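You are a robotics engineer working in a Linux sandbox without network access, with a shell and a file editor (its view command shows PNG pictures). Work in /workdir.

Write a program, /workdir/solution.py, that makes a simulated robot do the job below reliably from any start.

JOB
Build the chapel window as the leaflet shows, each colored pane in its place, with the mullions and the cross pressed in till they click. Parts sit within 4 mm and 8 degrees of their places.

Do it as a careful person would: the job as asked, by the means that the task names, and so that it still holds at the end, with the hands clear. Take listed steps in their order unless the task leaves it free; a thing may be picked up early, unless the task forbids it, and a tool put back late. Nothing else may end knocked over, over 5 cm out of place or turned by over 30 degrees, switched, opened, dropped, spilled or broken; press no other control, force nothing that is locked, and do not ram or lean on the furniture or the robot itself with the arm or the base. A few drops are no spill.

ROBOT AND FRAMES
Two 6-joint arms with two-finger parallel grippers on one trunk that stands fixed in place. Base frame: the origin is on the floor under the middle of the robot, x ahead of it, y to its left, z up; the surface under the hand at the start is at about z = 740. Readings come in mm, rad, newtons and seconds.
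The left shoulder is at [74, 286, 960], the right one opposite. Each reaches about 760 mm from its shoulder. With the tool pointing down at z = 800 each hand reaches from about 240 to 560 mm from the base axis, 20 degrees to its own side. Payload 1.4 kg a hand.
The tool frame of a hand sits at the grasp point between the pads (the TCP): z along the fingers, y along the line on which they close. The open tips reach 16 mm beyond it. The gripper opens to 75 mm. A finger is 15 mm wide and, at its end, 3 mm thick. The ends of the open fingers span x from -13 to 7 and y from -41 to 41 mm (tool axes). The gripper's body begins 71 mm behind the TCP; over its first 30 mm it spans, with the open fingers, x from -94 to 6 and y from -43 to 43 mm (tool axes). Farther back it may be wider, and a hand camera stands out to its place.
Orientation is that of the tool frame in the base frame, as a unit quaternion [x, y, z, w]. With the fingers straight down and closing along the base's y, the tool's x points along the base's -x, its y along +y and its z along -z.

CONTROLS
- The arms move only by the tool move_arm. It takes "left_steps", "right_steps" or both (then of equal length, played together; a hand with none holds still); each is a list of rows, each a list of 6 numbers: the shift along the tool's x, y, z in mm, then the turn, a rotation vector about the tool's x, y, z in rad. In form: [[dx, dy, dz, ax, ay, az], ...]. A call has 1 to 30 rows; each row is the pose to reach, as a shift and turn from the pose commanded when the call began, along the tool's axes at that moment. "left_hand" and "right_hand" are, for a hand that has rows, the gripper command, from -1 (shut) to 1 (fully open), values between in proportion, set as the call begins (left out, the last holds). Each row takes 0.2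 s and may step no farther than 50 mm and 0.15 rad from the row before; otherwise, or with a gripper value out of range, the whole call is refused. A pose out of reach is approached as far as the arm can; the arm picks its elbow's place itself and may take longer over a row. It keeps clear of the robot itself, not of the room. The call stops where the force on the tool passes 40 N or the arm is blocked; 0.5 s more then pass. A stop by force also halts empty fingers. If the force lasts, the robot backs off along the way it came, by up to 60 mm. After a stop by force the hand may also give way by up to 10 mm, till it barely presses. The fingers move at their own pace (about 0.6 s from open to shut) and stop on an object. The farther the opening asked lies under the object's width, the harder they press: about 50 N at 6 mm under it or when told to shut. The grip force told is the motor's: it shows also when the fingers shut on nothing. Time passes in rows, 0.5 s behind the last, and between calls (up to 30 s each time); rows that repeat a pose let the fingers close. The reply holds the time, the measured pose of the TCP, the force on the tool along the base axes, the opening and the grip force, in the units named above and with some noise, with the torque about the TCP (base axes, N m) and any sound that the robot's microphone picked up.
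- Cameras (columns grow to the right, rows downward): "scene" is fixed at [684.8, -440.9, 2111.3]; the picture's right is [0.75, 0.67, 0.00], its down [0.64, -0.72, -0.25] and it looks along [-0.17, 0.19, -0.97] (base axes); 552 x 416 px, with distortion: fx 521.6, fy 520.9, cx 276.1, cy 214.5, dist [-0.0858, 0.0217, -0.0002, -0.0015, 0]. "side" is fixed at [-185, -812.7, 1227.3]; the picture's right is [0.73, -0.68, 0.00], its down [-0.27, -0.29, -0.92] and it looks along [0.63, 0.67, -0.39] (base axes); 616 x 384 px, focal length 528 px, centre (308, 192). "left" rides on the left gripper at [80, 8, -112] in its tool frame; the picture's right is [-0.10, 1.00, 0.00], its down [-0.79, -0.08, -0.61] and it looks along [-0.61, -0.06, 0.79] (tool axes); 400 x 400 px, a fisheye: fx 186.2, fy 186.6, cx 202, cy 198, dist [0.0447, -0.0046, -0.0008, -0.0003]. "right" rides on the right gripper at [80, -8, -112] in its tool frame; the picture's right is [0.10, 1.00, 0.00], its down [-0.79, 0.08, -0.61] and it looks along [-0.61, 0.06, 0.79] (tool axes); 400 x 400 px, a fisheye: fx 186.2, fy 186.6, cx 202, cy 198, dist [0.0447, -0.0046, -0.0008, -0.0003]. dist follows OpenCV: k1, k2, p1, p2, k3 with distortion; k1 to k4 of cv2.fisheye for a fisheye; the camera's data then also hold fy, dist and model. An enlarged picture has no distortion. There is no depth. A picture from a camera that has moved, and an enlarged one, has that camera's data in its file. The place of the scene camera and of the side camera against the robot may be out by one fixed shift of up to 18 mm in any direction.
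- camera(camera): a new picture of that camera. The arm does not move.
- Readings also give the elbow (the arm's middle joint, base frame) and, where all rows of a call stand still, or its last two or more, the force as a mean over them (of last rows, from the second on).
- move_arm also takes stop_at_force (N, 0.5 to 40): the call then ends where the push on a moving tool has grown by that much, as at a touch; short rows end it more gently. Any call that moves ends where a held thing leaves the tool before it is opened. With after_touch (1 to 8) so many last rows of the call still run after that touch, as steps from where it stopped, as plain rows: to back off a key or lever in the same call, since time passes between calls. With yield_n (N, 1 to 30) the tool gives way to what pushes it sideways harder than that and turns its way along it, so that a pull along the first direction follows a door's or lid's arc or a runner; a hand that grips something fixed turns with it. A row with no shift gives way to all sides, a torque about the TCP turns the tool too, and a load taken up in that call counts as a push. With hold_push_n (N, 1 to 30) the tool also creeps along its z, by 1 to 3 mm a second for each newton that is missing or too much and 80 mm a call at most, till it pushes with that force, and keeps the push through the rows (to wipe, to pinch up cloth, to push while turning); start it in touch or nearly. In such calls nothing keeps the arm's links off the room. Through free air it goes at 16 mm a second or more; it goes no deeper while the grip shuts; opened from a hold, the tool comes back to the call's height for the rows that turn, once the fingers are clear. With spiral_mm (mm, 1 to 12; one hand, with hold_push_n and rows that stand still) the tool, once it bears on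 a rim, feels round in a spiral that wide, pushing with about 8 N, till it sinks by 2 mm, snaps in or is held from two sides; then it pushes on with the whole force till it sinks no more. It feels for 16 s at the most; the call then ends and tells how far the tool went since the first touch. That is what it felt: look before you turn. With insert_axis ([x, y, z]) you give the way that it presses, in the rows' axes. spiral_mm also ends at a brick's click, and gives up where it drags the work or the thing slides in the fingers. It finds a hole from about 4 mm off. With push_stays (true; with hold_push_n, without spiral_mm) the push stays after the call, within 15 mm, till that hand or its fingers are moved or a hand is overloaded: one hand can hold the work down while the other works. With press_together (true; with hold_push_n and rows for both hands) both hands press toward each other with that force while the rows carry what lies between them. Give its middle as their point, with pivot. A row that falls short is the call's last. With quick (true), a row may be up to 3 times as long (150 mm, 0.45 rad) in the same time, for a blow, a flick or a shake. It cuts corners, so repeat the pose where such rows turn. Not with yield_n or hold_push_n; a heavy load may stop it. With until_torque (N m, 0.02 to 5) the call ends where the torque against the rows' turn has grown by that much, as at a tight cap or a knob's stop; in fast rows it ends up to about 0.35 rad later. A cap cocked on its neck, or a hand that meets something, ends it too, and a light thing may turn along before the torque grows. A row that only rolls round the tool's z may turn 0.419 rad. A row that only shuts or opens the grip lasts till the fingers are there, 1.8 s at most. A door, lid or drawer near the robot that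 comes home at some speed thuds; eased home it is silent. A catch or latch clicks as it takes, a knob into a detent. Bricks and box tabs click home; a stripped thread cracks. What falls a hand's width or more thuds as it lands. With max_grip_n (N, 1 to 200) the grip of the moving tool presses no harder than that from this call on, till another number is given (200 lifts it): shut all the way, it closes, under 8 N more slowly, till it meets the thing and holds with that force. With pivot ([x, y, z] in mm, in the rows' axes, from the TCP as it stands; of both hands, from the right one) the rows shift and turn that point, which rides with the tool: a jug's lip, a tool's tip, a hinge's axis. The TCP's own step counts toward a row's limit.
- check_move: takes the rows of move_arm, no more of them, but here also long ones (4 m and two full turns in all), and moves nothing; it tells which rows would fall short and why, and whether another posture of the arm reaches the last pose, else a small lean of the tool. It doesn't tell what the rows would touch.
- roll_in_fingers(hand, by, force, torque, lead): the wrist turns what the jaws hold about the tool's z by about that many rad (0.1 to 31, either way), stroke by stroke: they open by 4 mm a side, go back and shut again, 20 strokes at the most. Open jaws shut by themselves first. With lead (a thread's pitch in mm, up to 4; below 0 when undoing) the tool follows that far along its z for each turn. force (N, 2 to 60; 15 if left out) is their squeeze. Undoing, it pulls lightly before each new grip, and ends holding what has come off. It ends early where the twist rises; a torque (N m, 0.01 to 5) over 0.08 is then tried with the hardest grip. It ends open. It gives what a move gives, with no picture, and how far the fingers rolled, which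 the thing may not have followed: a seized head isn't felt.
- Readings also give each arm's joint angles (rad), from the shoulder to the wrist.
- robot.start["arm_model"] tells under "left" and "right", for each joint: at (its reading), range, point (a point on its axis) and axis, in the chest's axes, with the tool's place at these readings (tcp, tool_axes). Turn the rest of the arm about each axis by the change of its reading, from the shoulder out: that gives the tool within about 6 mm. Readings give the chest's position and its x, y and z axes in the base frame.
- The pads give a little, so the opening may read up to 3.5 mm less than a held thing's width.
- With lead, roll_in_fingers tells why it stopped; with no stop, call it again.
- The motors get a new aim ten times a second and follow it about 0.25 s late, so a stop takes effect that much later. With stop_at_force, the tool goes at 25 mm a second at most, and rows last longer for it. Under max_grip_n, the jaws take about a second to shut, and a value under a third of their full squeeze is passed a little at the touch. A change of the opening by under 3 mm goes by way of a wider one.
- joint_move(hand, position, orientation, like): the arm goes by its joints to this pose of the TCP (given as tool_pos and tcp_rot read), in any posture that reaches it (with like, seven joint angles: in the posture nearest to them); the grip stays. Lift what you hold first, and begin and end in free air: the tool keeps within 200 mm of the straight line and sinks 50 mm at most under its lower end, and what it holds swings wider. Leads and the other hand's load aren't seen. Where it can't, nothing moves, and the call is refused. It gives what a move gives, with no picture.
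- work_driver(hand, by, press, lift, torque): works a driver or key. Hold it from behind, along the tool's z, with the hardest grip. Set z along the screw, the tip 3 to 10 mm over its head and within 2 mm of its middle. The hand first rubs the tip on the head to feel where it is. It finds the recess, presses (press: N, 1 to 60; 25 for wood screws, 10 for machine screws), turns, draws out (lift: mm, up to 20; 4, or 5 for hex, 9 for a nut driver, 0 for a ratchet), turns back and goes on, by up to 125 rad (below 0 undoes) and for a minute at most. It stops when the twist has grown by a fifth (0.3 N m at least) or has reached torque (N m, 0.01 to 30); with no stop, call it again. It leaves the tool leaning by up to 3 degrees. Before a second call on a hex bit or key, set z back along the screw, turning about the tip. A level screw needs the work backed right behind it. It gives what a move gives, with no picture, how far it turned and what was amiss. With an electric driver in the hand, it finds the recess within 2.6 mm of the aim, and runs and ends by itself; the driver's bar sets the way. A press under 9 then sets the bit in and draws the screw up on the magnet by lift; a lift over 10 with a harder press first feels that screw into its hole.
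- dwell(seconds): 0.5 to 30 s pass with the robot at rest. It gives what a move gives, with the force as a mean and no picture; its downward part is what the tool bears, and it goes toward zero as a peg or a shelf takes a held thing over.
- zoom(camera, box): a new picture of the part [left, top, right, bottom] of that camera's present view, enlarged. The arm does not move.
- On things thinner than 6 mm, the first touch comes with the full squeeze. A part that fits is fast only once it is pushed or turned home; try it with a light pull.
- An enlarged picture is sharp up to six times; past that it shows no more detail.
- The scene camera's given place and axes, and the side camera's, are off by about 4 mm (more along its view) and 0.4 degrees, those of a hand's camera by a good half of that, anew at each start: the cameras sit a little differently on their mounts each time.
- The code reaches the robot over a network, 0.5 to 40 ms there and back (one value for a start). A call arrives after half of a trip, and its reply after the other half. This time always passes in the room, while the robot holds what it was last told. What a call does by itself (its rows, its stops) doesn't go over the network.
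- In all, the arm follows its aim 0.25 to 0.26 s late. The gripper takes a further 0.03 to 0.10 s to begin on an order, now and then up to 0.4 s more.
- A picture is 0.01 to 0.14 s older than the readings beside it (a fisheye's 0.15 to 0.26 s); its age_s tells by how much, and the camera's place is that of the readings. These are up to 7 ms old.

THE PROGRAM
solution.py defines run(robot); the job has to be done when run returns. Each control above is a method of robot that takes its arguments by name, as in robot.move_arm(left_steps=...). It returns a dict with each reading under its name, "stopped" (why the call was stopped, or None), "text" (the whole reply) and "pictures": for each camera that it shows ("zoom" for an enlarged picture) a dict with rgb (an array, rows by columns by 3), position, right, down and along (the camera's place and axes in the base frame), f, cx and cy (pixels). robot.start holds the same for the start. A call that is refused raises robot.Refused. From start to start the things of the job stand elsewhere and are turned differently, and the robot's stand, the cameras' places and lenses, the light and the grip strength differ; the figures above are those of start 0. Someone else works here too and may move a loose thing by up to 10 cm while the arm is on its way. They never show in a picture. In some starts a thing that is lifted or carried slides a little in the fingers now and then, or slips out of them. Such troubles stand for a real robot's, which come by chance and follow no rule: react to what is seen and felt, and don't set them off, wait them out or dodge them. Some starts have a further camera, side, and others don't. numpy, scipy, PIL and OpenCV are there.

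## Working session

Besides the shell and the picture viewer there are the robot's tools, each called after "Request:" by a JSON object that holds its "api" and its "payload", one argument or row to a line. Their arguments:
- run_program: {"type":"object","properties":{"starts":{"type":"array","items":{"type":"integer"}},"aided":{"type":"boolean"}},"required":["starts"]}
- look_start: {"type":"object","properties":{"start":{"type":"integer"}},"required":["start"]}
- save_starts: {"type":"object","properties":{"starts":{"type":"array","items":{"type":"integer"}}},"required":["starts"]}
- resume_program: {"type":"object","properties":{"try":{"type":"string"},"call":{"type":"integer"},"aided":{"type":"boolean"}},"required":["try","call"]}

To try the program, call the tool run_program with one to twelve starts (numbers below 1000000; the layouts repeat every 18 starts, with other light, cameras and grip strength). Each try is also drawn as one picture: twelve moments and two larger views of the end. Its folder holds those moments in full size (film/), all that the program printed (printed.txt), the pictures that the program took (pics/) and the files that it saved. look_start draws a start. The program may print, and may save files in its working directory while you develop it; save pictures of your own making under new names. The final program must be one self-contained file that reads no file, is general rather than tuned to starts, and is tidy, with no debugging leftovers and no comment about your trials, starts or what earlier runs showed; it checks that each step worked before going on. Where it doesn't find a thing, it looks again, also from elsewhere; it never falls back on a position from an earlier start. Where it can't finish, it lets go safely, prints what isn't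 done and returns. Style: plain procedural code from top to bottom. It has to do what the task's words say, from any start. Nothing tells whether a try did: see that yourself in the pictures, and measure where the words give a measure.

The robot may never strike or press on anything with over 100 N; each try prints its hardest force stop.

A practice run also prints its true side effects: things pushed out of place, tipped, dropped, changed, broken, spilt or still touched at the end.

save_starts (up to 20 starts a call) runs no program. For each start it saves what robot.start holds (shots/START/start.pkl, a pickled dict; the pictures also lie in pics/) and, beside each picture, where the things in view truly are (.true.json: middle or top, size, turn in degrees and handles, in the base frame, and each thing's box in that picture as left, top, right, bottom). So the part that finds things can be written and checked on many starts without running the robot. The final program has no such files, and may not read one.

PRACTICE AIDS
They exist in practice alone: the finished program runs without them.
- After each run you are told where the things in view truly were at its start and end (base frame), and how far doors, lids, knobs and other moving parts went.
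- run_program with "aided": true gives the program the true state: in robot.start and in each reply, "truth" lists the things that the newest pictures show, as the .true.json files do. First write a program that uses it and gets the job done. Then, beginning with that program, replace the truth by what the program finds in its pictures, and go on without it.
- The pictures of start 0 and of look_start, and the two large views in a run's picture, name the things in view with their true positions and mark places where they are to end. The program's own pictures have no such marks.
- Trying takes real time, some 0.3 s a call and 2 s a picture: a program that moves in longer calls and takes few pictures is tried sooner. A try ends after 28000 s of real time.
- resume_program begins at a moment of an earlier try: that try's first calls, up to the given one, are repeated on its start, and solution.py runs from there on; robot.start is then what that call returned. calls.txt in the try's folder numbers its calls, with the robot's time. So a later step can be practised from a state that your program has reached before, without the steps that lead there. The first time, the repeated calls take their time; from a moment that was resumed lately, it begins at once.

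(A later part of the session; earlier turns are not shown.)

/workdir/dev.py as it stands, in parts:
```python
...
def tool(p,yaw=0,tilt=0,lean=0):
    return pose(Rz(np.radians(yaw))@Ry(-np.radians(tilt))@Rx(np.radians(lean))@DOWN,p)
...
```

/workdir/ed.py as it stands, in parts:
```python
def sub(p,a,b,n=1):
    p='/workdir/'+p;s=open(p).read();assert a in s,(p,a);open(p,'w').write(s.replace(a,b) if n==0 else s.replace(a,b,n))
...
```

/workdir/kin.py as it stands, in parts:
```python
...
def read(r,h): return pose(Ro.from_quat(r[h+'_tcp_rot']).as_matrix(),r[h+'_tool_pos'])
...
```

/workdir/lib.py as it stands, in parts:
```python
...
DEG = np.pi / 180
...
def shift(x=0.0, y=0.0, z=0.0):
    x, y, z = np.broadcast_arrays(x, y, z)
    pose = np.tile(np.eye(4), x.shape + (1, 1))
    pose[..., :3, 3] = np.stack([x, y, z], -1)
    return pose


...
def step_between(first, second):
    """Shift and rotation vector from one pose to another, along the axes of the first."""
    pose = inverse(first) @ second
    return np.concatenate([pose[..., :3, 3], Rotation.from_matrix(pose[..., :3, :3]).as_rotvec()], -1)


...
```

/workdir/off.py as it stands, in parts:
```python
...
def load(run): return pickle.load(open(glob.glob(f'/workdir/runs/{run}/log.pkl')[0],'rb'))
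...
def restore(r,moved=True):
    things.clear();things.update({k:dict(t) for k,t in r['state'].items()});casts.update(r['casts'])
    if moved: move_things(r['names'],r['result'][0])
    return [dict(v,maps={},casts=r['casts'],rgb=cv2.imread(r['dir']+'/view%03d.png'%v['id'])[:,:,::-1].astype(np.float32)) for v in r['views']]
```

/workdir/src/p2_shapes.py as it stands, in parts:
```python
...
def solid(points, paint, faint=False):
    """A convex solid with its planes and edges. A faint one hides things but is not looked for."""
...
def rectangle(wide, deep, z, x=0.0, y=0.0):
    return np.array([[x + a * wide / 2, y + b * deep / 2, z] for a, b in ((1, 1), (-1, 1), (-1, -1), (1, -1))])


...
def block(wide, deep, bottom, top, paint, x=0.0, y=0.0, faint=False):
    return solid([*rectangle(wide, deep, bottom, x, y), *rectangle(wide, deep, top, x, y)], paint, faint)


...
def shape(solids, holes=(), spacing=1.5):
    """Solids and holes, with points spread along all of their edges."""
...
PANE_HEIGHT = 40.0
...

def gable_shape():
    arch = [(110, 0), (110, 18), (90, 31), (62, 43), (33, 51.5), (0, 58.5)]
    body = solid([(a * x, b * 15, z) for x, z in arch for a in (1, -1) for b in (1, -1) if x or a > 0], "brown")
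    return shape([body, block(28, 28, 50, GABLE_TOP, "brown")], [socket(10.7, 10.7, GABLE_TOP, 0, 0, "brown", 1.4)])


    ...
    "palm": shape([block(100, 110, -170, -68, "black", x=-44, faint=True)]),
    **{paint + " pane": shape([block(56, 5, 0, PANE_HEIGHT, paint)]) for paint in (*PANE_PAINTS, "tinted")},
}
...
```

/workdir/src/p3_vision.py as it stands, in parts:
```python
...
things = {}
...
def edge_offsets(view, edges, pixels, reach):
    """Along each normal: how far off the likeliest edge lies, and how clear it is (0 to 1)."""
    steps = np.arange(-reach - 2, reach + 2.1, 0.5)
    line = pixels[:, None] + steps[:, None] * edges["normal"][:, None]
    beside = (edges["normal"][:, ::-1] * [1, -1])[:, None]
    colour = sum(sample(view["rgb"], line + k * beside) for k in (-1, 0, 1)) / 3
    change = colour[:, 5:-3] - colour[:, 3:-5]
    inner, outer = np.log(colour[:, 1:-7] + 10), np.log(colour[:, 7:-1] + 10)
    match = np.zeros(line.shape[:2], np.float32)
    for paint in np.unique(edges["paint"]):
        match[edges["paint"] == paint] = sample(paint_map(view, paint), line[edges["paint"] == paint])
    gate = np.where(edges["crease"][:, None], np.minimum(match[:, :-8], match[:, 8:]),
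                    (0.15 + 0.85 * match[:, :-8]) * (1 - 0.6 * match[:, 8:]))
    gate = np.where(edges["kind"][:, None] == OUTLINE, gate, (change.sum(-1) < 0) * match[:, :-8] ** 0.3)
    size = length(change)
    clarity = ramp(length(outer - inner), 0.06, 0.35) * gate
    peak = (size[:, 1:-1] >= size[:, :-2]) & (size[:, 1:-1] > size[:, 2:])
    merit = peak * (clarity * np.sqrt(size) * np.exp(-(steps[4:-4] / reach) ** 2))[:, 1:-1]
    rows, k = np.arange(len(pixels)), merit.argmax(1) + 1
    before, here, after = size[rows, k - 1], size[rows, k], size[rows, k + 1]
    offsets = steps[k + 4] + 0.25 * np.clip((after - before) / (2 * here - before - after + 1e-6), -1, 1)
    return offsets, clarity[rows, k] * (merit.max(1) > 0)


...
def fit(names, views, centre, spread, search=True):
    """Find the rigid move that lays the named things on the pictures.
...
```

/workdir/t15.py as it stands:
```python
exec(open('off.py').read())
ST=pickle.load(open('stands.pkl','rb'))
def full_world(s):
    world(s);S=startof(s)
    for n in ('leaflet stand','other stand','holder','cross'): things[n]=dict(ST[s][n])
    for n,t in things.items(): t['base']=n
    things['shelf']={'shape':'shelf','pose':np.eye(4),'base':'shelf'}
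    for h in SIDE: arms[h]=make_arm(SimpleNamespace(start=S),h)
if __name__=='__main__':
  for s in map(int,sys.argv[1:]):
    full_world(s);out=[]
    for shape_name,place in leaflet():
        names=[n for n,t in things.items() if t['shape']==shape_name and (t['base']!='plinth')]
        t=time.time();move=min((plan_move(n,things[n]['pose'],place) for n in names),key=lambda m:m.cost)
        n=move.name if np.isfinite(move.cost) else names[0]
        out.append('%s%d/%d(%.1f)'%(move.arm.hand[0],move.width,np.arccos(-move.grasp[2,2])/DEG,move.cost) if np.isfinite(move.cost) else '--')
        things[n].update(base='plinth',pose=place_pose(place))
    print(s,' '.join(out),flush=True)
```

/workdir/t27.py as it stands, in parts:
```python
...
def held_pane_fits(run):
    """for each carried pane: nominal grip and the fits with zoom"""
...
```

```bash
cd /workdir && cat src/p7_job.py hooks.py build.py ed.py lg.sh
```

```text
# ---------------------------------------------------------------- handling a part

def outline_of(name):
    return apply(things[name]["pose"], SHAPES[things[name]["shape"]]["points"])


def inspect(arm, name):
    """Look at a part that stands ahead of the hand."""
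    view, base = picture(arm), things[name]["base"]
    if not sight(arm, base, [view]):
        raise Trouble(f"the {base} is not where it was", base)
    if base != name and not refit(name, [view], things[name]["pose"] @ shift(z=8), [(0.8, 0.6, 0.1, 0.02, 0.01, 0.02)]):
        raise Trouble(f"{name} is not in the {base}", name)


def check_grip(arm, views):
    """See how the held part sits in the fingers: it may have slid or swung between the pads."""
    spreads = [(1, 1, 1, 0.02, 0.02, 0.02), (5, 1, 6, 0.02, 0.06, 0.02)]
    if arm.opening < arm.width / 2 or not refit(arm.held, views, arm.tool @ shift(z=5), spreads):
        raise Trouble(f"{arm.held} is not seen in the hand")
    arm.grip = inverse(arm.tool) @ things[arm.held]["pose"]


def grab(move):
    """Shut the fingers on a part."""
    arm, name, width = move.arm, move.name, move.grip[1]

    def goal(rise=0.0):
        return shift(z=rise) @ things[name]["pose"] @ move.grasp

    belief.tried.append((name, arm.hand, move.grip))
    above = outline_of(name)[:, 2].max() - apply(goal(), [(6, 0, 16)])[0, 2] + 18
    travel(arm, joints_for(arm.hand, goal(above)), gape(width))
    inspect(arm, name)
    settle(arm, goal(above - 5), TIPS, 2.5, 0.03)
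    slide(arm, goal(3))
    settle(arm, goal(), TIPS, 1.0, 0.02)
    set_fingers(arm, 0)
    if not max(0.8, width - 4.5) < arm.opening < width + 3:
        set_fingers(arm, gape(width))
        raise Trouble(f"the fingers did not close on {name}", name)
    arm.held, arm.width = name, arm.opening
    arm.grip = shift(y=step_between(goal(), arm.tool)[1]) @ inverse(arm.tool) @ things[name]["pose"]
    things[name]["base"] = arm.hand
    for place in STEPS:
        place.part = None if place.part == name else place.part


def pick(move):
    grab(move)
    slide(move.arm, shift(z=45) @ move.arm.tool)
    check_grip(move.arm, [picture(move.arm)])


def catches_due():
    return sum(place.catch for place in STEPS if place.part)


def press_home(arm, catches):
    """Push straight down, harder each time, till so many catches have been heard to take."""
    for push in (3, 5, 8):
        drive(arm, [joints_for(arm.hand, shift(z=-1.5) @ arm.tool)], push)
        if belief.latched >= catches:
            break


def press_on_top(arm, name):
    """Press a part home with the shut finger tips."""
    set_fingers(arm, 0)
    corners = np.array([(6, 0, 15.6), (-7.4, 0, 15.6)])
    tip = corners[apply(arm.tool, corners)[:, 2].argmin()]
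    top = apply(things[name]["pose"], [(0, 0, SHAPES[things[name]["shape"]]["points"][:, 2].max())])[0]
    goal = shift(*top - apply(arm.tool, [tip])[0]) @ arm.tool
    for _ in range(3):
        slide(arm, shift(z=6) @ goal)
        settle(arm, shift(z=4) @ goal, tip, 1.0, 0.05)
        slide(arm, goal)
        press_home(arm, catches_due())
        if belief.latched >= catches_due():
            break
    slide(arm, shift(z=25) @ arm.tool)


def let_go(arm, place, twist):
    """Open the fingers, draw back, and check that the part sits in its place."""
    name, arm.held = arm.held, None
    things[name].update(base="plinth" if place.on else name, pose=place_pose(place) @ twist)
    set_fingers(arm, arm.width + 10)
    slide(arm, shift(z=50) @ arm.tool)
    if not place.on:
        set_down(name, things[name]["pose"])
        doubt(name, [2, 2, 0, 0, 0, 0.03])
    elif not is_seated(arm, name):
        raise Trouble(f"{name} does not sit in its place", name)
    place.part = name


def is_seated(arm, name):
    """Look at a part that was just let go: from where the hand is, and then from other sides."""
    for swing in (None, 0.0, 0.7, -0.7):
        arm, view = (arm, picture(arm)) if swing is None else look_over(outline_of(name).mean(0), 230, swing)
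        if not sight(arm, "plinth", [view]):
            continue
        seat, views = things[name]["pose"], [view, close_up(arm, view, outline_of(name))]
        seen = refit(name, views, seat, [(1, 1, 1.5, 0.02, 0.02, 0.02), (2, 2, 6, 0.05, 0.05, 0.03)], 0.5)
        off = abs(outline_of(name) - apply(seat, SHAPES[things[name]["shape"]]["points"]))
        if not seen or off.max() > 3.5 or kind_of(name) in ("pane", "mullion"):
            things[name]["pose"] = seat
        if seen and off.max() < (6 if name == "cross" else 3.5):
            return True
    return False


def put(arm, place):
    """Take the held part to a place, guided by the hand's camera, and leave it there."""
    name, turns = arm.held, SYMMETRIES[kind_of(arm.held)]
    costs = working_costs(arm, place_pose(place, place.release) @ turns @ inverse(arm.grip), arm.width + 10, 0.2)
    if not np.isfinite(costs.min()):
        raise Trouble(f"{name} can't be put there as it is held")
    twist = turns[costs.argmin()]
    foot = apply(inverse(twist), [(0, 0, 0)])

    def goal(rise):
        return place_pose(place, rise) @ twist @ inverse(arm.grip)

    def foot_now():
        return apply(things[name]["pose"], foot)[0]

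    def height():
        return foot_now()[2] - place_pose(place)[2, 3]

    def look():
        view = picture(arm)
        mouth = apply(place_pose(place, place.entry), circle(place.span, 0, corners=8))
        views = [view, close_up(arm, view, np.vstack([mouth, foot_now()]))]
        check_grip(arm, views)
        if not sight(arm, "plinth", views) and place.on:
            raise Trouble("the plinth is not where it was", "plinth")
        if place.on == "gable":
            refit("gable", views, things["gable"]["pose"], [(1.2, 0.6, 0.3, 0.01, 0.002, 0.005)])

    def enter():
        tip = apply(arm.grip, foot)[0]
        if place.release > place.entry:
            return settle(arm, goal(place.release), tip, 0.7, 0.015)
        lean, low = shoulder_lean(arm, foot_now()), max(place.release, place.entry - 7)
        settle(arm, shift(*5 * lean) @ goal(place.entry + 2.5), tip, 0.7, 0.015, lean)
        for push in (0.8, 2.0):
            dip(arm, foot_now(), height() - low, push)
            if height() < low + 2.5:
                return True
        return False

    asides = (-40, 40) if name == "gable" and abs(arm.grip[1, 1]) > 0.7 else (0,)
    hovers = joints_for(arm.hand, goal(place.entry + 25) @ shift(y=np.array(asides)))
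    travel(arm, hovers[leeway(hovers).argmax()])
    look()
    for _ in range(4):
        slide(arm, goal(place.entry + 10))
        look()
        if enter():
            break
    else:
        raise Trouble(f"{name} does not go in")
    if place.catch and not place.release:
        slide(arm, goal(0))
        press_home(arm, catches_due() + 1)
    let_go(arm, place, twist)
    if place.catch and place.release:
        press_on_top(arm, name)


# ---------------------------------------------------------------- the job

RECESS_DEPTH, SOCKET_DEPTH, GABLE_DEPTH, BOSS_DEPTH = 6.0, 16.0, 11.0, 12.0
MULLION_TOP = PLINTH_TOP - SOCKET_DEPTH + MULLION_LENGTH
WINDOW = SOCKETS[0][1]
STEPS = [
    *(make_place("light", shift(x, y, PLINTH_TOP - RECESS_DEPTH), "plinth", RECESS_DEPTH, span=25) for x, y in RECESSES),
    *(make_place("mullion", shift(x, y, PLINTH_TOP - SOCKET_DEPTH), "plinth", SOCKET_DEPTH, span=25, catch=True)
      for x, y in SOCKETS),
    *(make_place(paint + " pane", shift(x, WINDOW, z), "plinth", MULLION_TOP - z, MULLION_TOP - z + 4, span=42)
      for z, paints in zip(PLINTH_TOP + PANE_HEIGHT * np.arange(3), PANE_ROWS) for x, paint in zip((-64, 0, 64), paints)),
    make_place("gable", shift(0, WINDOW, MULLION_TOP - GABLE_DEPTH), "plinth", GABLE_DEPTH, GABLE_DEPTH + 3, span=110),
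    make_place("cross", shift(z=GABLE_TOP - BOSS_DEPTH), "gable", BOSS_DEPTH, 5.0, span=22, catch=True),
]
MULLION_STEPS, GABLE_STEP = STEPS[2:6], STEPS[-2]


def loose_parts(shape_name):
    placed = [place.part for place in STEPS]
    return [name for name, thing in things.items() if thing["shape"] == shape_name and name not in placed]


def next_move(place):
    """The next move towards filling a place: straight there, by way of the table, or to make room."""
    names = loose_parts(place.shape)
    move = cheapest(direct_move(name, place) for name in names)
    if move.cost > 1.8:
        move = cheapest([move, move_by_table(names, place)])
    for name in names:
        if not np.isfinite(move.cost):
            points = [things[name]["pose"][:3, 3], place_pose(place)[:3, 3]]
            others = list(in_the_way(name, place, [other for other in loose_parts("mullion") if other != name]))
            move = move_by_table(others, MULLION_STEPS[-1], points) if others else move
    if not np.isfinite(move.cost):
        raise Trouble(f"no hand can take a {place.shape} to its place", names[0])
    return move


def set_aside(arm):
    """Stand the held part on the table."""
    spots = free_spots(arm.held)
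    poses = np.array([spot.pose for spot in spots]).reshape(-1, 1, 4, 4) @ SYMMETRIES[kind_of(arm.held)]
    costs = working_costs(arm, poses @ inverse(arm.grip), gape(arm.width)).min(1)
    if not np.isfinite(costs).any():
        raise Trouble(f"there is no spot for {arm.held}")
    put(arm, spots[costs.argmin()])


def secure():
    """A catch has let go or never took: press the likeliest mullion home again, with the gable off."""
    if STEPS[-1].part:
        raise Trouble("a catch is open")
    if GABLE_STEP.part:
        move = move_by_table(["gable"], GABLE_STEP)
        pick(move)
        put(move.arm, move.place)
        return
    last = [place for place in STEPS if place.part][-1]
    place = min((place for place in MULLION_STEPS if place.part),
                key=lambda place: (belief.reseated.count(place.part), abs(place.pose[0, 3] - last.pose[0, 3])))
    belief.reseated.append(place.part)
    if len(belief.reseated) > 8:
        raise Trouble("a catch is open")
    move = direct_move(place.part, place)
    if np.isfinite(move.cost):
        grab(move)
        press_home(move.arm, catches_due() + 1)
        let_go(move.arm, place, np.eye(4))


def recover(trouble):
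    """Take the hands out of the work, and note what has to be looked for."""
    for arm in arms.values():
        if arm.held and arm.opening < arm.width / 2:
            belief.lost.append(arm.held)
            things[arm.held]["base"], arm.held = arm.held, None
        if clearance(arm.hand, arm.joints, arm.opening, load_of(arm)) < 15:
            slide(arm, shift(z=40) @ arm.tool)
    if trouble.missing and trouble.missing not in belief.lost:
        belief.lost.append(trouble.missing)


def find_again(name):
    search(things[name]["base"])


def take_step(failures):
    """Do the next thing that the job needs; False when there is none left."""
    place = next((place for place in STEPS if not place.part), None)
    carrier = next((arm for arm in arms.values() if arm.held), None)
    if "plinth" not in things:
        survey()
    elif belief.lost:
        find_again(belief.lost[0])
        belief.lost.pop(0)
    elif loose_parts("tinted pane"):
        name_panes()
    elif carrier and things[carrier.held]["shape"] == place.shape and failures % 3:
        put(carrier, place)
    elif carrier:
        set_aside(carrier)
    elif belief.latched < catches_due():
        secure()
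    elif place:
        belief.reseated.clear()
        move = next_move(place)
        pick(move)
        put(move.arm, move.place)
    else:
        return False
    return True


def run(robot):
    wake(robot)
    trouble, failures, done = None, 0, 0
    while failures < 7:
        try:
            if trouble:
                recover(trouble)
            trouble = None
            if not take_step(failures):
                break
        except (Trouble, robot.Refused) as error:
            trouble, failures = error if isinstance(error, Trouble) else Trouble(str(error)), failures + 1
        filled = sum(bool(place.part) for place in STEPS)
        if filled > done:
            done, failures = filled, 0
    for arm in arms.values():
        travel(arm, PARKED)
    if trouble:
        print("Not finished:", trouble)
# ---- development hooks
import pickle,time,sys,os
np.set_printoptions(precision=2,suppress=True,linewidth=220)
DEV=SimpleNamespace(pics=[],n=0,t0=time.time(),calls=0,last=None,truth={},log=open('dev.txt','w'),keep=True)
def say(*a):
    DEV.log.write('[%d %.0fs] '%(DEV.calls,time.time()-DEV.t0)+' '.join(str(x) for x in a)+'\n');DEV.log.flush()
def state(): return {k:dict(v) for k,v in things.items()}
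def overlay(view,names,k=2):
    im=cv2.resize(view['rgb'].astype(np.uint8)[:,:,::-1],None,fx=k,fy=k,interpolation=cv2.INTER_CUBIC)
    e=visible_edges(view,names,900)
    if len(e['at']):
        u=project(view,e['at']);o,c=edge_offsets(view,e,u,2)
        for p,oo,cc,cr,sc in zip(u,o,c,e['crease'],e['scale']):
            good=cc>.3 and abs(oo)<.4+2*np.hypot(.3,.15*sc)
            cv2.circle(im,tuple(int(round(((x+.5)*k-.5)*8)) for x in p),7,((255,255,0) if good else (255,0,255)) if cr else ((0,255,0) if good else (0,0,255)),-1,cv2.LINE_AA,3)
    return im
_fit=fit
def fit(names,views,centre,spread,search=True):
    st=state();r=_fit(names,views,centre,spread,search);DEV.n+=1
    tw=step_between(shift(*centre),r[0]@shift(*centre))
    say('  fit#%d'%DEV.n,names[0],len(views),'found %.2f'%r[1],'move',tw[:3].round(1),(tw[3:]/DEG).round(1))
    vs=[]
    for v in views:
        if 'id' not in v:
            v['id']=len(DEV.pics);DEV.pics.append(1);cv2.imwrite('view%03d.png'%v['id'],v['rgb'].astype(np.uint8)[:,:,::-1])
        vs.append({k:x for k,x in v.items() if k not in('rgb','maps')})
    with open('fits.pkl','ab') as f: pickle.dump(dict(n=DEV.n,names=names,views=vs,centre=centre,spread=spread,state=st,casts=dict(casts),result=r),f)
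    return r
class Spy:
    def __init__(s,robot): s.r=robot;s.start=robot.start;s.Refused=robot.Refused
    def __getattr__(s,k):
        def f(**a):
            DEV.calls+=1;r=getattr(s.r,k)(**a)
            for t in r.get('truth') or []: DEV.truth.setdefault(t['name'],[]).append(t)
            if r.get('heard') or r.get('stopped'): say('   !!',k,r.get('heard'),r.get('stopped'))
            for key in r:
                if 'out of reach' in key: say('   !!',key,r[key])
            DEV.last=r;return r
        return f
def checkpoint():
    A={h:{a:b for a,b in vars(x).items() if a!='robot'} for h,x in arms.items()}
    pickle.dump((state(),vars(belief),A,dict(casts),DEV.calls,[p.part for p in STEPS]),open('ck%04d.pkl'%DEV.calls,'wb'))
def resume(robot,path):
    st,b,A,c,DEV.calls,parts=pickle.load(open(path,'rb'));things.update(st);vars(belief).update(b);casts.update(c)
    for h in A: arms[h]=SimpleNamespace(robot=robot,**A[h])
    for p,n in zip(STEPS,parts): p.part=n
_settle=settle;_drive=drive
def settle(arm,goal,tip,*a,**k):
    DEV.goal=(goal,tip);DEV.trail=[]
    try: return _settle(arm,goal,tip,*a,**k)
    finally: DEV.goal=None;say('    settle',a[:2],' '.join(DEV.trail))
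def drive(arm,*a,**k):
    _drive(arm,*a,**k)
    if getattr(DEV,'goal',None):
        g,t=DEV.goal;d=apply(arm.tool,[t])[0]-apply(g,[t])[0]
        DEV.trail.append('(%.1f %.1f %.1f|%.1f)'%(*d,length(step_between(g,arm.tool)[3:])/DEG))
def tell(robot,cam='scene',keys=('mull','gable')):
    r=robot.camera(camera=cam)
    return ' | '.join('%s %s z%.0f-%.0f y%.0f t%d'%(t['name'][-12:],np.round(t['centre']).astype(int).tolist(),*t['foot_top_z'],t['yaw'],t['tilt']) for t in r.get('truth') or [] if any(k in t['name'] for k in keys))
def wrap(name,before=None,after=None):
    f=globals()[name]
    def g(*a,**k):
        if before: before(*a,**k)
        r=f(*a,**k)
        if after: after(r,*a,**k)
        return r
    globals()[name]=g
def where(arm):
    if not arm.held or not getattr(DEV,'place',None): return ''
    d=inverse(place_pose(DEV.place,DEV.place.entry))@things[arm.held]['pose']
    return '%s tilt %.1f F%s'%(d[:3,3].round(1),np.arccos(min(1,abs(d[2,2])))/DEG,arm.force)
def snapshot(tag):
    for cam in ('scene','left','right'):
        p=DEV.robot.r.camera(camera=cam)['pictures'][cam];DEV.calls+=1;cv2.imwrite('tr_%s_%s.png'%(tag,cam),p['rgb'][:,:,::-1])
wrap('take_step',lambda *a:checkpoint())
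wrap('grab',lambda m:say('=====',m.name,things[m.name]['shape'],'->',m.place.on or m.place.pose[:2,3].round(),m.arm.hand,m.grip[1],'tilt %.0f'%(np.arccos(-m.grasp[2,2])/DEG),'cost %.2f'%m.cost),
     lambda r,m:say('closed',m.arm.opening,step_between(m.grasp,inverse(m.arm.grip))[:3]))
wrap('put',lambda arm,p:setattr(DEV,'place',p),lambda r,arm,p:(setattr(DEV,'place',None),say('PUT',p.part,'latched',belief.latched)))
wrap('dip',lambda arm,*a:say('over',where(arm)),lambda r,arm,*a:say('dip',a[2],where(arm)))
wrap('let_go',lambda arm,*a:say('let go',where(arm)))
wrap('press_home',None,lambda r,arm,c:say('pressed',where(arm),arm.force,belief.latched,'of',c))
wrap('is_seated',None,lambda r,arm,n:say('seated',n,r))
wrap('confirm',None,lambda r,b:say('confirm',b,r,things[b]['pose'][:3,3].round(),'%.0f'%(heading(things[b]['pose'])/DEG)))
def _trouble(t):
    say('TROUBLE',t,'| missing',t.missing,[(a.held,a.opening) for a in arms.values()]);snapshot('%04d'%DEV.calls)
    say('   truth',tell(DEV.robot,keys=('pane','mull','gable','light','plinth','cross')))
wrap('recover',_trouble)
_run=run;_wake=wake;FROM=None
def wake(robot):
    if FROM: resume(robot,'/workdir/runs/%s/ck%04d.pkl'%FROM)
    else: _wake(robot)
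def run(robot):
    import traceback
    DEV.robot=Spy(robot)
    try: _run(DEV.robot)
    except BaseException: say(traceback.format_exc())
    say('END latched',belief.latched,'filled',sum(bool(p.part) for p in STEPS),'t',DEV.last.get('t'))
    pickle.dump({'state':state(),'truth':{k:v[-6:] for k,v in DEV.truth.items()}},open('end.pkl','wb'))
import glob,sys
def text(): return ''.join(open(f).read() for f in sorted(glob.glob('/workdir/src/p*.py')))
if __name__=='__main__':
    open('/workdir/lib.py','w').write(text())
    if len(sys.argv)>1:
        open('/workdir/solution.py','w').write(text()+''.join('\n\n'+open(f).read() for f in sys.argv[1:] if f!='final'))
def sub(p,a,b,n=1):
    p='/workdir/'+p;s=open(p).read();assert a in s,(p,a);open(p,'w').write(s.replace(a,b) if n==0 else s.replace(a,b,n))
def between(p,a,b,new):
    p='/workdir/'+p;s=open(p).read();i=s.index(a);j=s.index(b,i) if b else len(s);open(p,'w').write(s[:i]+new+s[j:])
#!/bin/bash
# lg.sh run [from_call to_call] : short log
f=runs/$1/dev.txt
if [ -z "$2" ]; then grep -E "=====|PUT|TROUBLE|!!|END|Error|seated.*False|confirm.*False" $f | sed -E 's/ move_arm//; s/ None$//; s/; the commanded pose is now the measured one//' | cut -c1-130
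else awk -v a=$2 -v b=$3 '{n=substr($1,2)+0; if(n>=a&&n<=b)print}' $f | grep -v "   truth" | cut -c1-${4:-170}; fi
```

```bash
cd /workdir && cat off.py && cat t27.py t28.py t24.py && python3 -c "
import pickle,glob,numpy as np
for s in range(18):
    d=pickle.load(open(f'shots/{s}/start.pkl','rb'));p=d['pictures']['scene'];print(s,np.round(p['position']),round(p['f']),p['rgb'].shape,'side' in d['pictures'])
"
```

```text
import os;os.environ["OPENBLAS_NUM_THREADS"]="1"
# offline helpers: exec after lib
import pickle,glob,time,sys
import build
exec(build.text())
import kin
from mont import mont
from lay import layout
np.set_printoptions(precision=3,suppress=True,linewidth=200)
def load(run): return pickle.load(open(glob.glob(f'/workdir/runs/{run}/log.pkl')[0],'rb'))
def startof(s): return pickle.load(open(f'/workdir/shots/{s}/start.pkl','rb'))
def tp(t): return shift(*t['centre'][:2],t['foot_top_z'][0])@turn(Z,t['yaw']*DEG)
def world(s):
    things.clear();L=layout(s);g=lambda n:[t for t in L if n in t['name']]
    things['plinth']={'shape':'plinth','pose':tp(g('plinth')[0])}
    things['gable']={'shape':'gable','pose':tp(g('gable')[0])}
    for i,t in enumerate(g('light')): things[f'light{i}']={'shape':'light','pose':tp(t)}
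    for i,t in enumerate(g('pane')): things[f'pane{i}']={'shape':t['name'],'pose':tp(t)}
    things['pane rack']={'shape':'pane rack','pose':tp(g('white')[0])@shift(z=-6)}
    m=sorted(g('mull'),key=lambda t:-t['centre'][1]);a,b=np.array(m[0]['centre']),np.array(m[2]['centre'])
    R=on_table(*(a+(b-a)*.75)[:2],np.arctan2(*(b-a)[1::-1]))
    things['mullion rack']={'shape':'mullion rack','pose':R}
    for i,(x,y) in enumerate(RACK_SOCKETS): things[f'mullion{i}']={'shape':'mullion','pose':R@shift(x,y,6)}
    for c,p in startof(s)['pictures'].items(): learn_cast(make_view(c,p))
def hand(p):
    for k in [k for k in things if k.startswith(('finger','palm'))]: del things[k]
    if p['cam'] in SIDE:
        T=kin.read(p['r'],p['cam']);o=p['r'][p['cam']+'_opening']/2
        things['finger+']={'shape':'finger+','pose':T@shift(y=o)};things['finger-']={'shape':'finger-','pose':T@shift(y=-o)};things['palm']={'shape':'palm','pose':T}
def overlay(view,names,k=2,box=None):
    im=cv2.resize(view['rgb'].astype(np.uint8)[:,:,::-1],None,fx=k,fy=k,interpolation=cv2.INTER_CUBIC)
    e=visible_edges(view,names,900)
    if len(e['at']):
        u=project(view,e['at']);o,c=edge_offsets(view,e,u,2)
        for p,oo,cc,cr,sc in zip(u,o,c,e['crease'],e['scale']):
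            good=cc>.3 and abs(oo)<.4+2*np.hypot(.3,.15*sc)
            cv2.circle(im,tuple(int(round(((x+.5)*k-.5)*8)) for x in p),7,((255,255,0) if good else (255,0,255)) if cr else ((0,255,0) if good else (0,0,255)),-1,cv2.LINE_AA,3)
    if box is not None: im=im[int(max(0,box[1])*k):int(box[3]*k),int(max(0,box[0])*k):int(box[2]*k)]
    return im
def dims(kind,make,par,groups,iters=4,free=None,verbose=True,extra=True):
    """groups: list of (state dict of things, names, views, spread). refines par (dict) and the poses."""
    keys=[k for k in par if free is None or k in free];bias=np.zeros(3)
    for it in range(iters):
        SHAPES[kind]=make(**par);base=SHAPES[kind]['edges']['at'];SHAPES[kind]['edges']['index']=np.arange(len(base))
        for s in SHAPES.values():
            if s is not SHAPES[kind]: s['edges']['index']=-np.ones(len(s['edges']['at']),int)
        dP=[]
        for k in keys:
            E0=SHAPES[kind]['edges'];E1=make(**{**par,k:par[k]+2e-3})['edges']
            key=lambda E:np.c_[E['at'],(E['first']+E['second'])*.3]
            from scipy.spatial import cKDTree
            dd,ii=cKDTree(key(E1)).query(key(E0));dP.append((E1['at'][ii]-base)/2e-3*(dd<.02)[:,None])
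        dP=np.stack(dP,-1);n=len(keys)+3;H=np.eye(n)*0.3;g=np.zeros(n);F=[];R=[]
        if not extra: H[-3:,-3:]+=np.eye(3)*1e9
        for st,names,views,spread in groups:
            things.clear();things.update(st);casts.update(views[0].get('casts',{}))
            c=things[names[0]]['pose'][:3,3]
            D,f,_=fit(names,views,c,spread,False);move_things(names,D);F.append(f)
            A=[];b=[]
            for v in views:
              for nm in names:
                e=visible_edges(v,[nm])
                if len(e['at'])<3: continue
                u,J=pixel_slopes(v,e['at'],c);o,cl=edge_offsets(v,e,u,4 if it<iters-2 else 2)
                Jn=np.einsum('ni,nia->na',e['normal'],J)
                Jp=np.einsum('na,ab,nbk->nk',Jn[:,:3],things[nm]['pose'][:3,:3],dP[e['index']])*(e['index']>=0)[:,None]
                con=(sample(v['rgb'],(u+2*e['normal'])[None])-sample(v['rgb'],(u-2*e['normal'])[None]))[0].mean(-1)
                Jx=np.c_[e['normal'],np.tanh(con/40)]
                noise=np.hypot(.3,.1*e['scale']);r=o-Jx@bias
                w=np.sqrt(cl*np.where(e['crease'],.3,1)*min(1,60/len(u))/noise**2/(1+(r/((4 if it<iters-2 else 2)*noise))**2)**2)
                A.append(np.c_[Jp,Jx,Jn@spread]*w[:,None]);b.append(r*w);R+=list(r[cl>.5])
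            if not A: continue
            A=np.vstack(A);b=np.concatenate(b);M=A.T@A;y=A.T@b
            K=M[:n,n:]@np.linalg.inv(M[n:,n:]+np.eye(spread.shape[1]))
            H+=M[:n,:n]-K@M[n:,:n];g+=y[:n]-K@y[n:]
        d=np.linalg.solve(H,g);sd=np.sqrt(np.diag(np.linalg.inv(H)))
        for k,x in zip(keys,d): par[k]+=x
        bias+=d[-3:]
        if verbose: print('found %.2f mad %.2f'%(np.mean(F),np.median(np.abs(R))),' '.join('%s=%.2f(%.2f)'%(k,par[k],s) for k,s in zip(keys,sd)),'bias',bias)
    SHAPES[kind]=make(**par)
    for s in SHAPES.values(): s['edges'].pop('index',None)
    return par
def state(): return {k:dict(v) for k,v in things.items()}
def cast_from(P):
    for cam in {p['cam'] for p in P}:
        C=[]
        for p in [p for p in P if p['cam']==cam and (p.get('model'))][:5]:
            learn_cast(make_view(cam,p));C.append(casts[cam])
        C=[c for c in C if c.any()]
        if C: casts[cam]=np.median(C,0)
WIDE=np.diag([8,8,8,.05,.05,.05])
def aligned(run,s,names,select=lambda p:True):
    """groups of pictures with the world moved onto them"""
    P=load(run)['pics'];world(s);cast_from(P);W=state();G=[]
    for i,p in enumerate(P):
        if p['cam'] not in SIDE: continue
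        v=make_view(p['cam'],p);v['casts']=dict(casts);v['p']=p;v['i']=i
        if not p.get('model'):
            if G and G[-1][2][0]['i']+len(G[-1][2])==i: G[-1][2].append(v)
            continue
        if not select(p): continue
        things.clear();things.update({k:dict(t) for k,t in W.items()});hand(p);T=kin.read(p['r'],p['cam'])
        D,f,S=fit(names,[v],T[:3,3]-T[:3,2]*100,WIDE);move_things(list(W),D);v['found']=f
        if f>.45: G.append((state(),names,[v],WIDE))
    return G
def fits(run):
    d=glob.glob(f'/workdir/runs/{run}')[0];F={}
    with open(d+'/fits.pkl','rb') as f:
        while True:
            try: r=pickle.load(f)
            except EOFError: break
            r['dir']=d;F[r['n']]=r
    return F
def restore(r,moved=True):
    things.clear();things.update({k:dict(t) for k,t in r['state'].items()});casts.update(r['casts'])
    if moved: move_things(r['names'],r['result'][0])
    return [dict(v,maps={},casts=r['casts'],rgb=cv2.imread(r['dir']+'/view%03d.png'%v['id'])[:,:,::-1].astype(np.float32)) for v in r['views']]
exec(open('off.py').read())
def held_pane_fits(run):
    """for each carried pane: nominal grip and the fits with zoom"""
    F=fits(run);out=[];cur=None
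    for n in sorted(F):
        r=F[n];name=r['names'][0]
        if not name.startswith('pane ') or name=='pane rack' or len(r['names'])>1: continue
        t=r['state'][name]
        if t['base'] not in SIDE: cur=None;continue
        tool=r['state'][t['base']+' palm']['pose']
        if cur is None: cur=dict(run=run,name=name,shape=t['shape'],hand=t['base'],grip=inverse(tool)@t['pose'],recs=[]);out.append(cur)
        if len(r['views'])==2 and (not cur['recs'] or cur['recs'][-1]['views'][1]['id']!=r['views'][1]['id']): cur['recs'].append(r)
    return out
if __name__=='__main__':
  for run in sys.argv[1:]:
    for c in held_pane_fits(run):
        if abs(c['grip'][1,0])<0.7: continue
        s=''
        for r in c['recs']:
            V=restore(r);tool=things[c['hand']+' palm']['pose'];P=tool@c['grip'];things[c['name']]['pose']=P
            fr=tool@shift(z=5);mv,f,left=fit([c['name']],V,fr[:3,3],np.kron(np.eye(2),fr[:3,:3])*(3,1,3,.02,.06,.02))
            d=step_between(P,mv@P);sg=np.sign((P[:3,1]@(P[:3,3]-V[0]['pose'][:3,3])))
            s+=' | %.2f far%5.1f z%5.1f pitch%5.1f roll%5.1f yaw%5.1f'%(f,d[1]*sg,d[2],d[3]/DEG*sg,d[4]/DEG,d[5]/DEG)
        print(run[4:],c['shape'][:3],'%2.0f'%(np.arccos(-c['grip'][2,2])/DEG),s,flush=True)
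exec(open('t27.py').read().split("if __name__")[0])
for run in sys.argv[1:]:
    rows={g:[] for g in (0.5,1,1.6,2.2)}
    for c in held_pane_fits(run):
        if abs(c['grip'][1,0])<0.7: continue
        for r in c['recs'][-1:]:
            V=restore(r);name=c['name']
            for names in ([name],[n for n in group('plinth') if 'mull' in n]):
                P=things[names[0]]['pose'];cen=things[name]['pose'][:3,3]
                mv,f,_=fit(names,V[1:],cen,np.diag([2,2,2,.01,.01,.01]));move_things(names,mv)
                e=visible_edges(V[0],names);e=pick_rows(e,~e['crease']&in_picture(V[1],project(V[1],e['at'])));u=project(V[0],e['at'])
                paint_map(V[0],'table')
                for g in rows:
                    v=dict(V[0],rgb=(255*(V[0]['rgb']/255)**g).astype(np.float32))
                    o,cl=edge_offsets(v,e,u,2)
                    lum=lambda k:np.log(sample(V[0]['rgb'],(u+k*e['normal'])[None])[0].mean(-1)+5)
                    rows[g].append(np.c_[o,cl,lum(2.5)-lum(-2.5),e['normal'],np.full(len(o),len(names)==1)])
    for g in rows:
        A=np.vstack(rows[g]);A=A[(A[:,1]>.4)&(abs(A[:,0])<1.5)]
        M=np.c_[np.ones(len(A)),np.clip(A[:,2],-1.5,1.5),A[:,3:5]];co=np.linalg.lstsq(M,A[:,0],rcond=None)[0]
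        print(run,g,len(A),'const,contrast,du,dv',co,'rms %.2f'%np.std(A[:,0]-M@co),'pane %.2f mull %.2f'%(A[A[:,5]>0,0].mean(),A[A[:,5]==0,0].mean()))
exec(open('t15.py').read().split("if __name__")[0])
for s in map(int,sys.argv[1:]):
    full_world(s);out=[];belief.tried.clear()
    for p in STEPS: p.part=None
    V=make_view('scene',startof(s)['pictures']['scene']);V['maps']={'table':np.ones(V['rgb'].shape[:2],np.float32)}
    scene_view=lambda:V
    t=time.time()
    for place in STEPS:
        o=''
        for _ in range(8):
            try: move=next_move(place)
            except Trouble as e: o+='--';n=loose_parts(place.shape)[0];place.part=n;things[n].update(pose=place_pose(place),base='plinth');break
            o+='%s%s%d/%d(%.1f)'%('' if move.place is place else '['+move.name[0]+move.name[-1]+'@%d,%d]'%tuple(move.place.pose[:2,3]),move.arm.hand[0],move.grip[1],np.arccos(-move.grasp[2,2])/DEG,move.cost)
            things[move.name].update(base='plinth' if move.place.on else move.name,pose=place_pose(move.place));move.place.part=move.name
            if place.part: break
        out.append(o)
    print(s,'%.0fs'%(time.time()-t),' '.join(out),flush=True)
0 [ 685. -441. 2111.] 522 (416, 552, 3) True
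1 [ 166. -260. 1802.] 437 (416, 552, 3) True
2 [ 171.  119. 1809.] 356 (416, 552, 3) True
3 [ 266.  -26. 1895.] 378 (416, 552, 3) True
4 [ -67.  316. 2130.] 522 (416, 552, 3) True
5 [ 213. -155. 1829.] 346 (416, 552, 3) True
6 [ 169.  -93. 1821.] 392 (416, 552, 3) True
7 [ 479. -306. 1806.] 360 (416, 552, 3) True
8 [-151.  186. 2124.] 522 (416, 552, 3) True
9 [  90.  218. 1825.] 450 (416, 552, 3) True
10 [ 182.  234. 1889.] 446 (416, 552, 3) True
11 [ 194.  -17. 1856.] 392 (416, 552, 3) True
12 [ 654.   71. 2233.] 522 (416, 552, 3) True
13 [ 133. -245. 1813.] 415 (416, 552, 3) True
14 [ 129.  179. 1832.] 447 (416, 552, 3) True
15 [ 699. -370. 2096.] 522 (416, 552, 3) True
16 [ 534. -121. 1799.] 301 (416, 552, 3) True
17 [ 466. -294. 2184.] 480 (416, 552, 3) True
```

```bash
cd /workdir && ls runs/028_start18 | head -30; ls runs/028_start18/ | grep tr_ | head; ./lg.sh 028_start18 | head -50; cat runs/028_start18/printed.txt | tail -5
```

```text
calls.txt
ck0000.pkl
ck0033.pkl
ck0035.pkl
ck0063.pkl
ck0088.pkl
ck0116.pkl
ck0141.pkl
ck0173.pkl
ck0219.pkl
ck0263.pkl
ck0270.pkl
ck0301.pkl
ck0320.pkl
ck0338.pkl
ck0354.pkl
ck0372.pkl
ck0388.pkl
ck0407.pkl
ck0414.pkl
ck0422.pkl
ck0445.pkl
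ck0458.pkl
ck0487.pkl
ck0509.pkl
ck0524.pkl
ck0570.pkl
ck0586.pkl
dev.txt
end.pkl
tr_0259_left.png
tr_0259_right.png
tr_0259_scene.png
tr_0333_left.png
tr_0333_right.png
tr_0333_scene.png
tr_0349_left.png
tr_0349_right.png
tr_0349_scene.png
tr_0367_left.png
[35 110s] ===== light 1 light -> plinth right 38 tilt 24 cost 0.04
[63 174s] PUT light 1 latched 0
[63 175s] ===== light 2 light -> plinth right 38 tilt 24 cost 0.03
[88 227s] PUT light 2 latched 0
[88 227s] ===== mullion 1 mullion -> plinth left 16 tilt 24 cost 0.12
[112 291s]    !! snap
[116 298s] PUT mullion 1 latched 1
[116 298s] ===== mullion 2 mullion -> plinth left 16 tilt 32 cost 0.21
[137 355s]    !! snap
[141 362s] PUT mullion 2 latched 2
[141 362s] ===== mullion 3 mullion -> plinth left 16 tilt 48 cost 0.46
[169 434s]    !! snap
[173 441s] PUT mullion 3 latched 3
[173 441s] ===== mullion 4 mullion -> plinth left 16 tilt 64 cost 0.75
[215 551s]    !! snap
[219 560s] PUT mullion 4 latched 4
[219 560s] ===== pane 4 green pane -> plinth right 56 tilt 40 cost 0.31
[259 667s] seated pane 4 False
[259 667s] TROUBLE pane 4 does not sit in its place | missing pane 4 [(None, 25.0), (None, 65.8)]
[270 692s] ===== pane 2 green pane -> plinth right 56 tilt 32 cost 0.36
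[284 724s]    !! pop, pop
[301 763s] PUT pane 2 latched 2
[301 763s] ===== mullion 1 mullion -> plinth right 16 tilt 40 cost 0.31
[313 793s]    !! snap
[320 807s] ===== mullion 2 mullion -> plinth right 16 tilt 24 cost 0.04
[321 810s]    !! pop
[329 824s]    !! snap
[333 835s]    !! right hand out of reach, approached as far as the arm can row 1 (row 1: the arm can't take that pose from this po
[333 835s] TROUBLE the right arm stopped: out of reach | missing None [(None, 25.0), (None, 25.2)]
[338 843s]    !! pop
[338 843s] ===== mullion 3 mullion -> plinth right 16 tilt 24 cost 0.03
[349 870s]    !! right hand out of reach, approached as far as the arm can row 1 (row 1: the arm can't take that pose from this po
[349 870s] TROUBLE the right arm stopped: out of reach | missing None [(None, 25.0), (None, 25.2)]
[354 877s]    !! pop
[354 877s] ===== mullion 4 mullion -> plinth right 16 tilt 24 cost 0.03
[367 901s]    !! right hand out of reach, approached as far as the arm can row 1 (row 1: the arm can't take that pose from this po
[367 901s] TROUBLE the right arm stopped: out of reach | missing None [(None, 25.0), (None, 25.2)]
[372 907s]    !! pop
[372 907s] ===== mullion 1 mullion -> plinth left 18 tilt 32 cost 0.35
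[381 933s]    !! snap
[388 949s] ===== mullion 3 mullion -> plinth right 18 tilt 24 cost 0.23
[397 975s]    !! snap
[400 989s]    !! pop, pop
[402 992s] TROUBLE the plinth is not where it was | missing plinth [(None, 27.1), ('mullion 3', 17.1)]
[417 1063s]    !! thud stopped in row 21 (right hand): the held thing left the tool
[417 1064s] TROUBLE the right arm stopped: stopped in row 21 (right hand): the held thing left the tool | missing None [(None, 27.
[430 1088s] confirm mullion 3 False [698. 594. 740.] 40
[434 1095s] confirm mullion 3 False [692. 654. 740.] 35
[441 1116s] confirm mullion 3 False [ 233. -246.  740.] 165
[445 1127s] ===== mullion 1 mullion -> plinth right 18 tilt 32 cost 0.38
Not finished: the right arm stopped: out of reach
```

```bash
cd /workdir && cp -r src src_old7 && python3 - <<'E'
from ed import *
sub('src/p2_shapes.py','''def gable_shape():''','''def pane_shape(paint):
    rings = [(52, 0), (56, 2), (56, PANE_HEIGHT - 2), (52, PANE_HEIGHT)]
    return shape([solid([p for wide, z in rings for p in rectangle(wide, 5, z)], paint)])


def gable_shape():''')
sub('src/p2_shapes.py','shape([block(56, 5, 0, PANE_HEIGHT, paint)]) for paint','pane_shape(paint) for paint')
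sub('src/p3_vision.py','''    change = colour[:, 5:-3] - colour[:, 3:-5]
''','''    change = colour[:, 5:-3] ** 1.5 - colour[:, 3:-5] ** 1.5
''')
E
cat > t29.py <<'E'
exec(open('t27.py').read().split("if __name__")[0])
for run in sys.argv[1:]:
    for c in held_pane_fits(run):
        if abs(c['grip'][1,0])<0.7: continue
        s=''
        for r in c['recs'][-1:]:
          for which,sp in ((slice(0,2),(1,.5,1,.005,.01,.005)),(slice(1,2),(1,.5,1,.005,.01,.005)),(slice(1,2),(3,.5,3,.005,.06,.005))):
            V=restore(r);tool=things[c['hand']+' palm']['pose'];P=tool@c['grip'];things[c['name']]['pose']=P
            fr=tool@shift(z=5);mv,f,left=fit([c['name']],V[which],fr[:3,3],np.kron(np.eye(2),fr[:3,:3])*sp)
            B=P@shift(z=0 if P[2,2]>0 else 40);d=step_between(B,mv@B);sg=np.sign((P[:3,1]@(P[:3,3]-V[0]['pose'][:3,3])))
            s+=' | %.2f far%5.1f z%5.1f pitch%5.1f'%(f,d[1]*sg,d[2],d[3]/DEG*sg)
        print(run[4:],c['shape'][:3],'%2.0f'%(np.arccos(-c['grip'][2,2])/DEG),s,flush=True)
E
python3 t29.py 028_start18 028_start21 028_start24 028_start28
```

```text
start18 gre 40  | 0.86 far  1.0 z  4.6 pitch  0.7 | 1.00 far  0.8 z  4.7 pitch  0.3 | 1.00 far  0.8 z  4.7 pitch  1.0
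start18 gre 32  | 0.99 far -2.1 z  1.7 pitch  1.2 | 1.00 far -2.4 z  1.9 pitch -0.1 | 1.00 far -2.4 z  1.9 pitch  0.1
start21 gre 24  | 0.97 far -0.9 z  1.7 pitch  0.3 | 1.00 far -1.1 z  1.9 pitch -0.2 | 1.00 far -1.3 z  2.0 pitch -1.2
start21 gre 24  | 1.00 far  0.9 z  1.3 pitch  1.3 | 1.00 far  1.1 z  1.2 pitch  0.9 | 1.00 far  1.0 z  1.3 pitch  1.2
start21 red 48  | 0.95 far -1.3 z -0.1 pitch -0.1 | 0.99 far -1.6 z  0.0 pitch -0.3 | 1.00 far -1.9 z  0.1 pitch -1.5
start21 gre 56  | 0.98 far -0.5 z  0.4 pitch -0.0 | 0.97 far -0.9 z  0.5 pitch -0.1 | 0.97 far -1.0 z  0.5 pitch -0.4
start21 blu 56  | 0.99 far -4.2 z  1.1 pitch -0.5 | 1.00 far -4.7 z  1.3 pitch -0.4 | 1.00 far -4.7 z  1.3 pitch -0.1
start21 blu 24  | 1.00 far -0.5 z  2.6 pitch  1.3 | 1.00 far -0.9 z  2.9 pitch  0.0 | 1.00 far -1.0 z  3.0 pitch  0.0
start21 blu 24  | 1.00 far  0.5 z  0.7 pitch  1.2 | 1.00 far  0.3 z  0.9 pitch  0.6 | 1.00 far  0.2 z  1.0 pitch  0.8
start24 gre 24  | 0.98 far -0.5 z  1.6 pitch  1.1 | 1.00 far -0.8 z  1.9 pitch  0.0 | 1.00 far -0.9 z  1.9 pitch  0.3
start24 gre 24  | 1.00 far -1.4 z  0.9 pitch  1.0 | 1.00 far -1.7 z  1.2 pitch -0.1 | 1.00 far -1.8 z  1.2 pitch  0.1
start24 red 48  | 0.96 far -3.0 z -0.4 pitch -0.2 | 1.00 far -3.2 z -0.3 pitch -0.3 | 1.00 far -3.3 z -0.3 pitch -0.4
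start24 gre 24  | 1.00 far -2.2 z  1.5 pitch  0.9 | 1.00 far -2.5 z  1.7 pitch -0.2 | 1.00 far -2.5 z  1.7 pitch -0.1
start24 gre 32  | 0.99 far -1.1 z  1.2 pitch  1.0 | 1.00 far -1.5 z  1.5 pitch -0.1 | 1.00 far -1.6 z  1.5 pitch -0.5
start24 blu 56  | 0.99 far -4.0 z  2.0 pitch -0.4 | 1.00 far -4.5 z  2.2 pitch -0.5 | 1.00 far -4.8 z  2.2 pitch -1.0
start24 yel 32  | 1.00 far -0.9 z  1.9 pitch -0.3 | 0.95 far -0.7 z  2.0 pitch -0.1 | 0.95 far -1.0 z  2.1 pitch -1.2
start24 yel 24  | 0.98 far -0.3 z  1.4 pitch  1.1 | 1.00 far -0.4 z  1.6 pitch  0.9 | 1.00 far -0.5 z  1.6 pitch  1.2
start24 blu 56  | 0.99 far -2.7 z  3.5 pitch -0.5 | 1.00 far -3.1 z  3.7 pitch -0.3 | 1.00 far -3.3 z  3.7 pitch -0.7
start24 pur 24  | 0.98 far -1.3 z  2.2 pitch  1.2 | 1.00 far -1.6 z  2.4 pitch -0.0 | 1.00 far -1.6 z  2.4 pitch  0.3
start24 pur 24  | 1.00 far -2.0 z  0.9 pitch  0.8 | 1.00 far -2.0 z  0.9 pitch  0.7 | 1.00 far -2.2 z  1.1 pitch  1.2
start28 gre 48  | 0.99 far -0.5 z  1.1 pitch  0.2 | 1.00 far -0.7 z  1.2 pitch  0.1 | 1.00 far -0.5 z  1.1 pitch  1.3
start28 red 56  | 0.99 far -0.8 z -0.3 pitch  0.1 | 1.00 far -1.2 z -0.2 pitch -0.2 | 1.00 far -1.3 z -0.2 pitch -0.6
```

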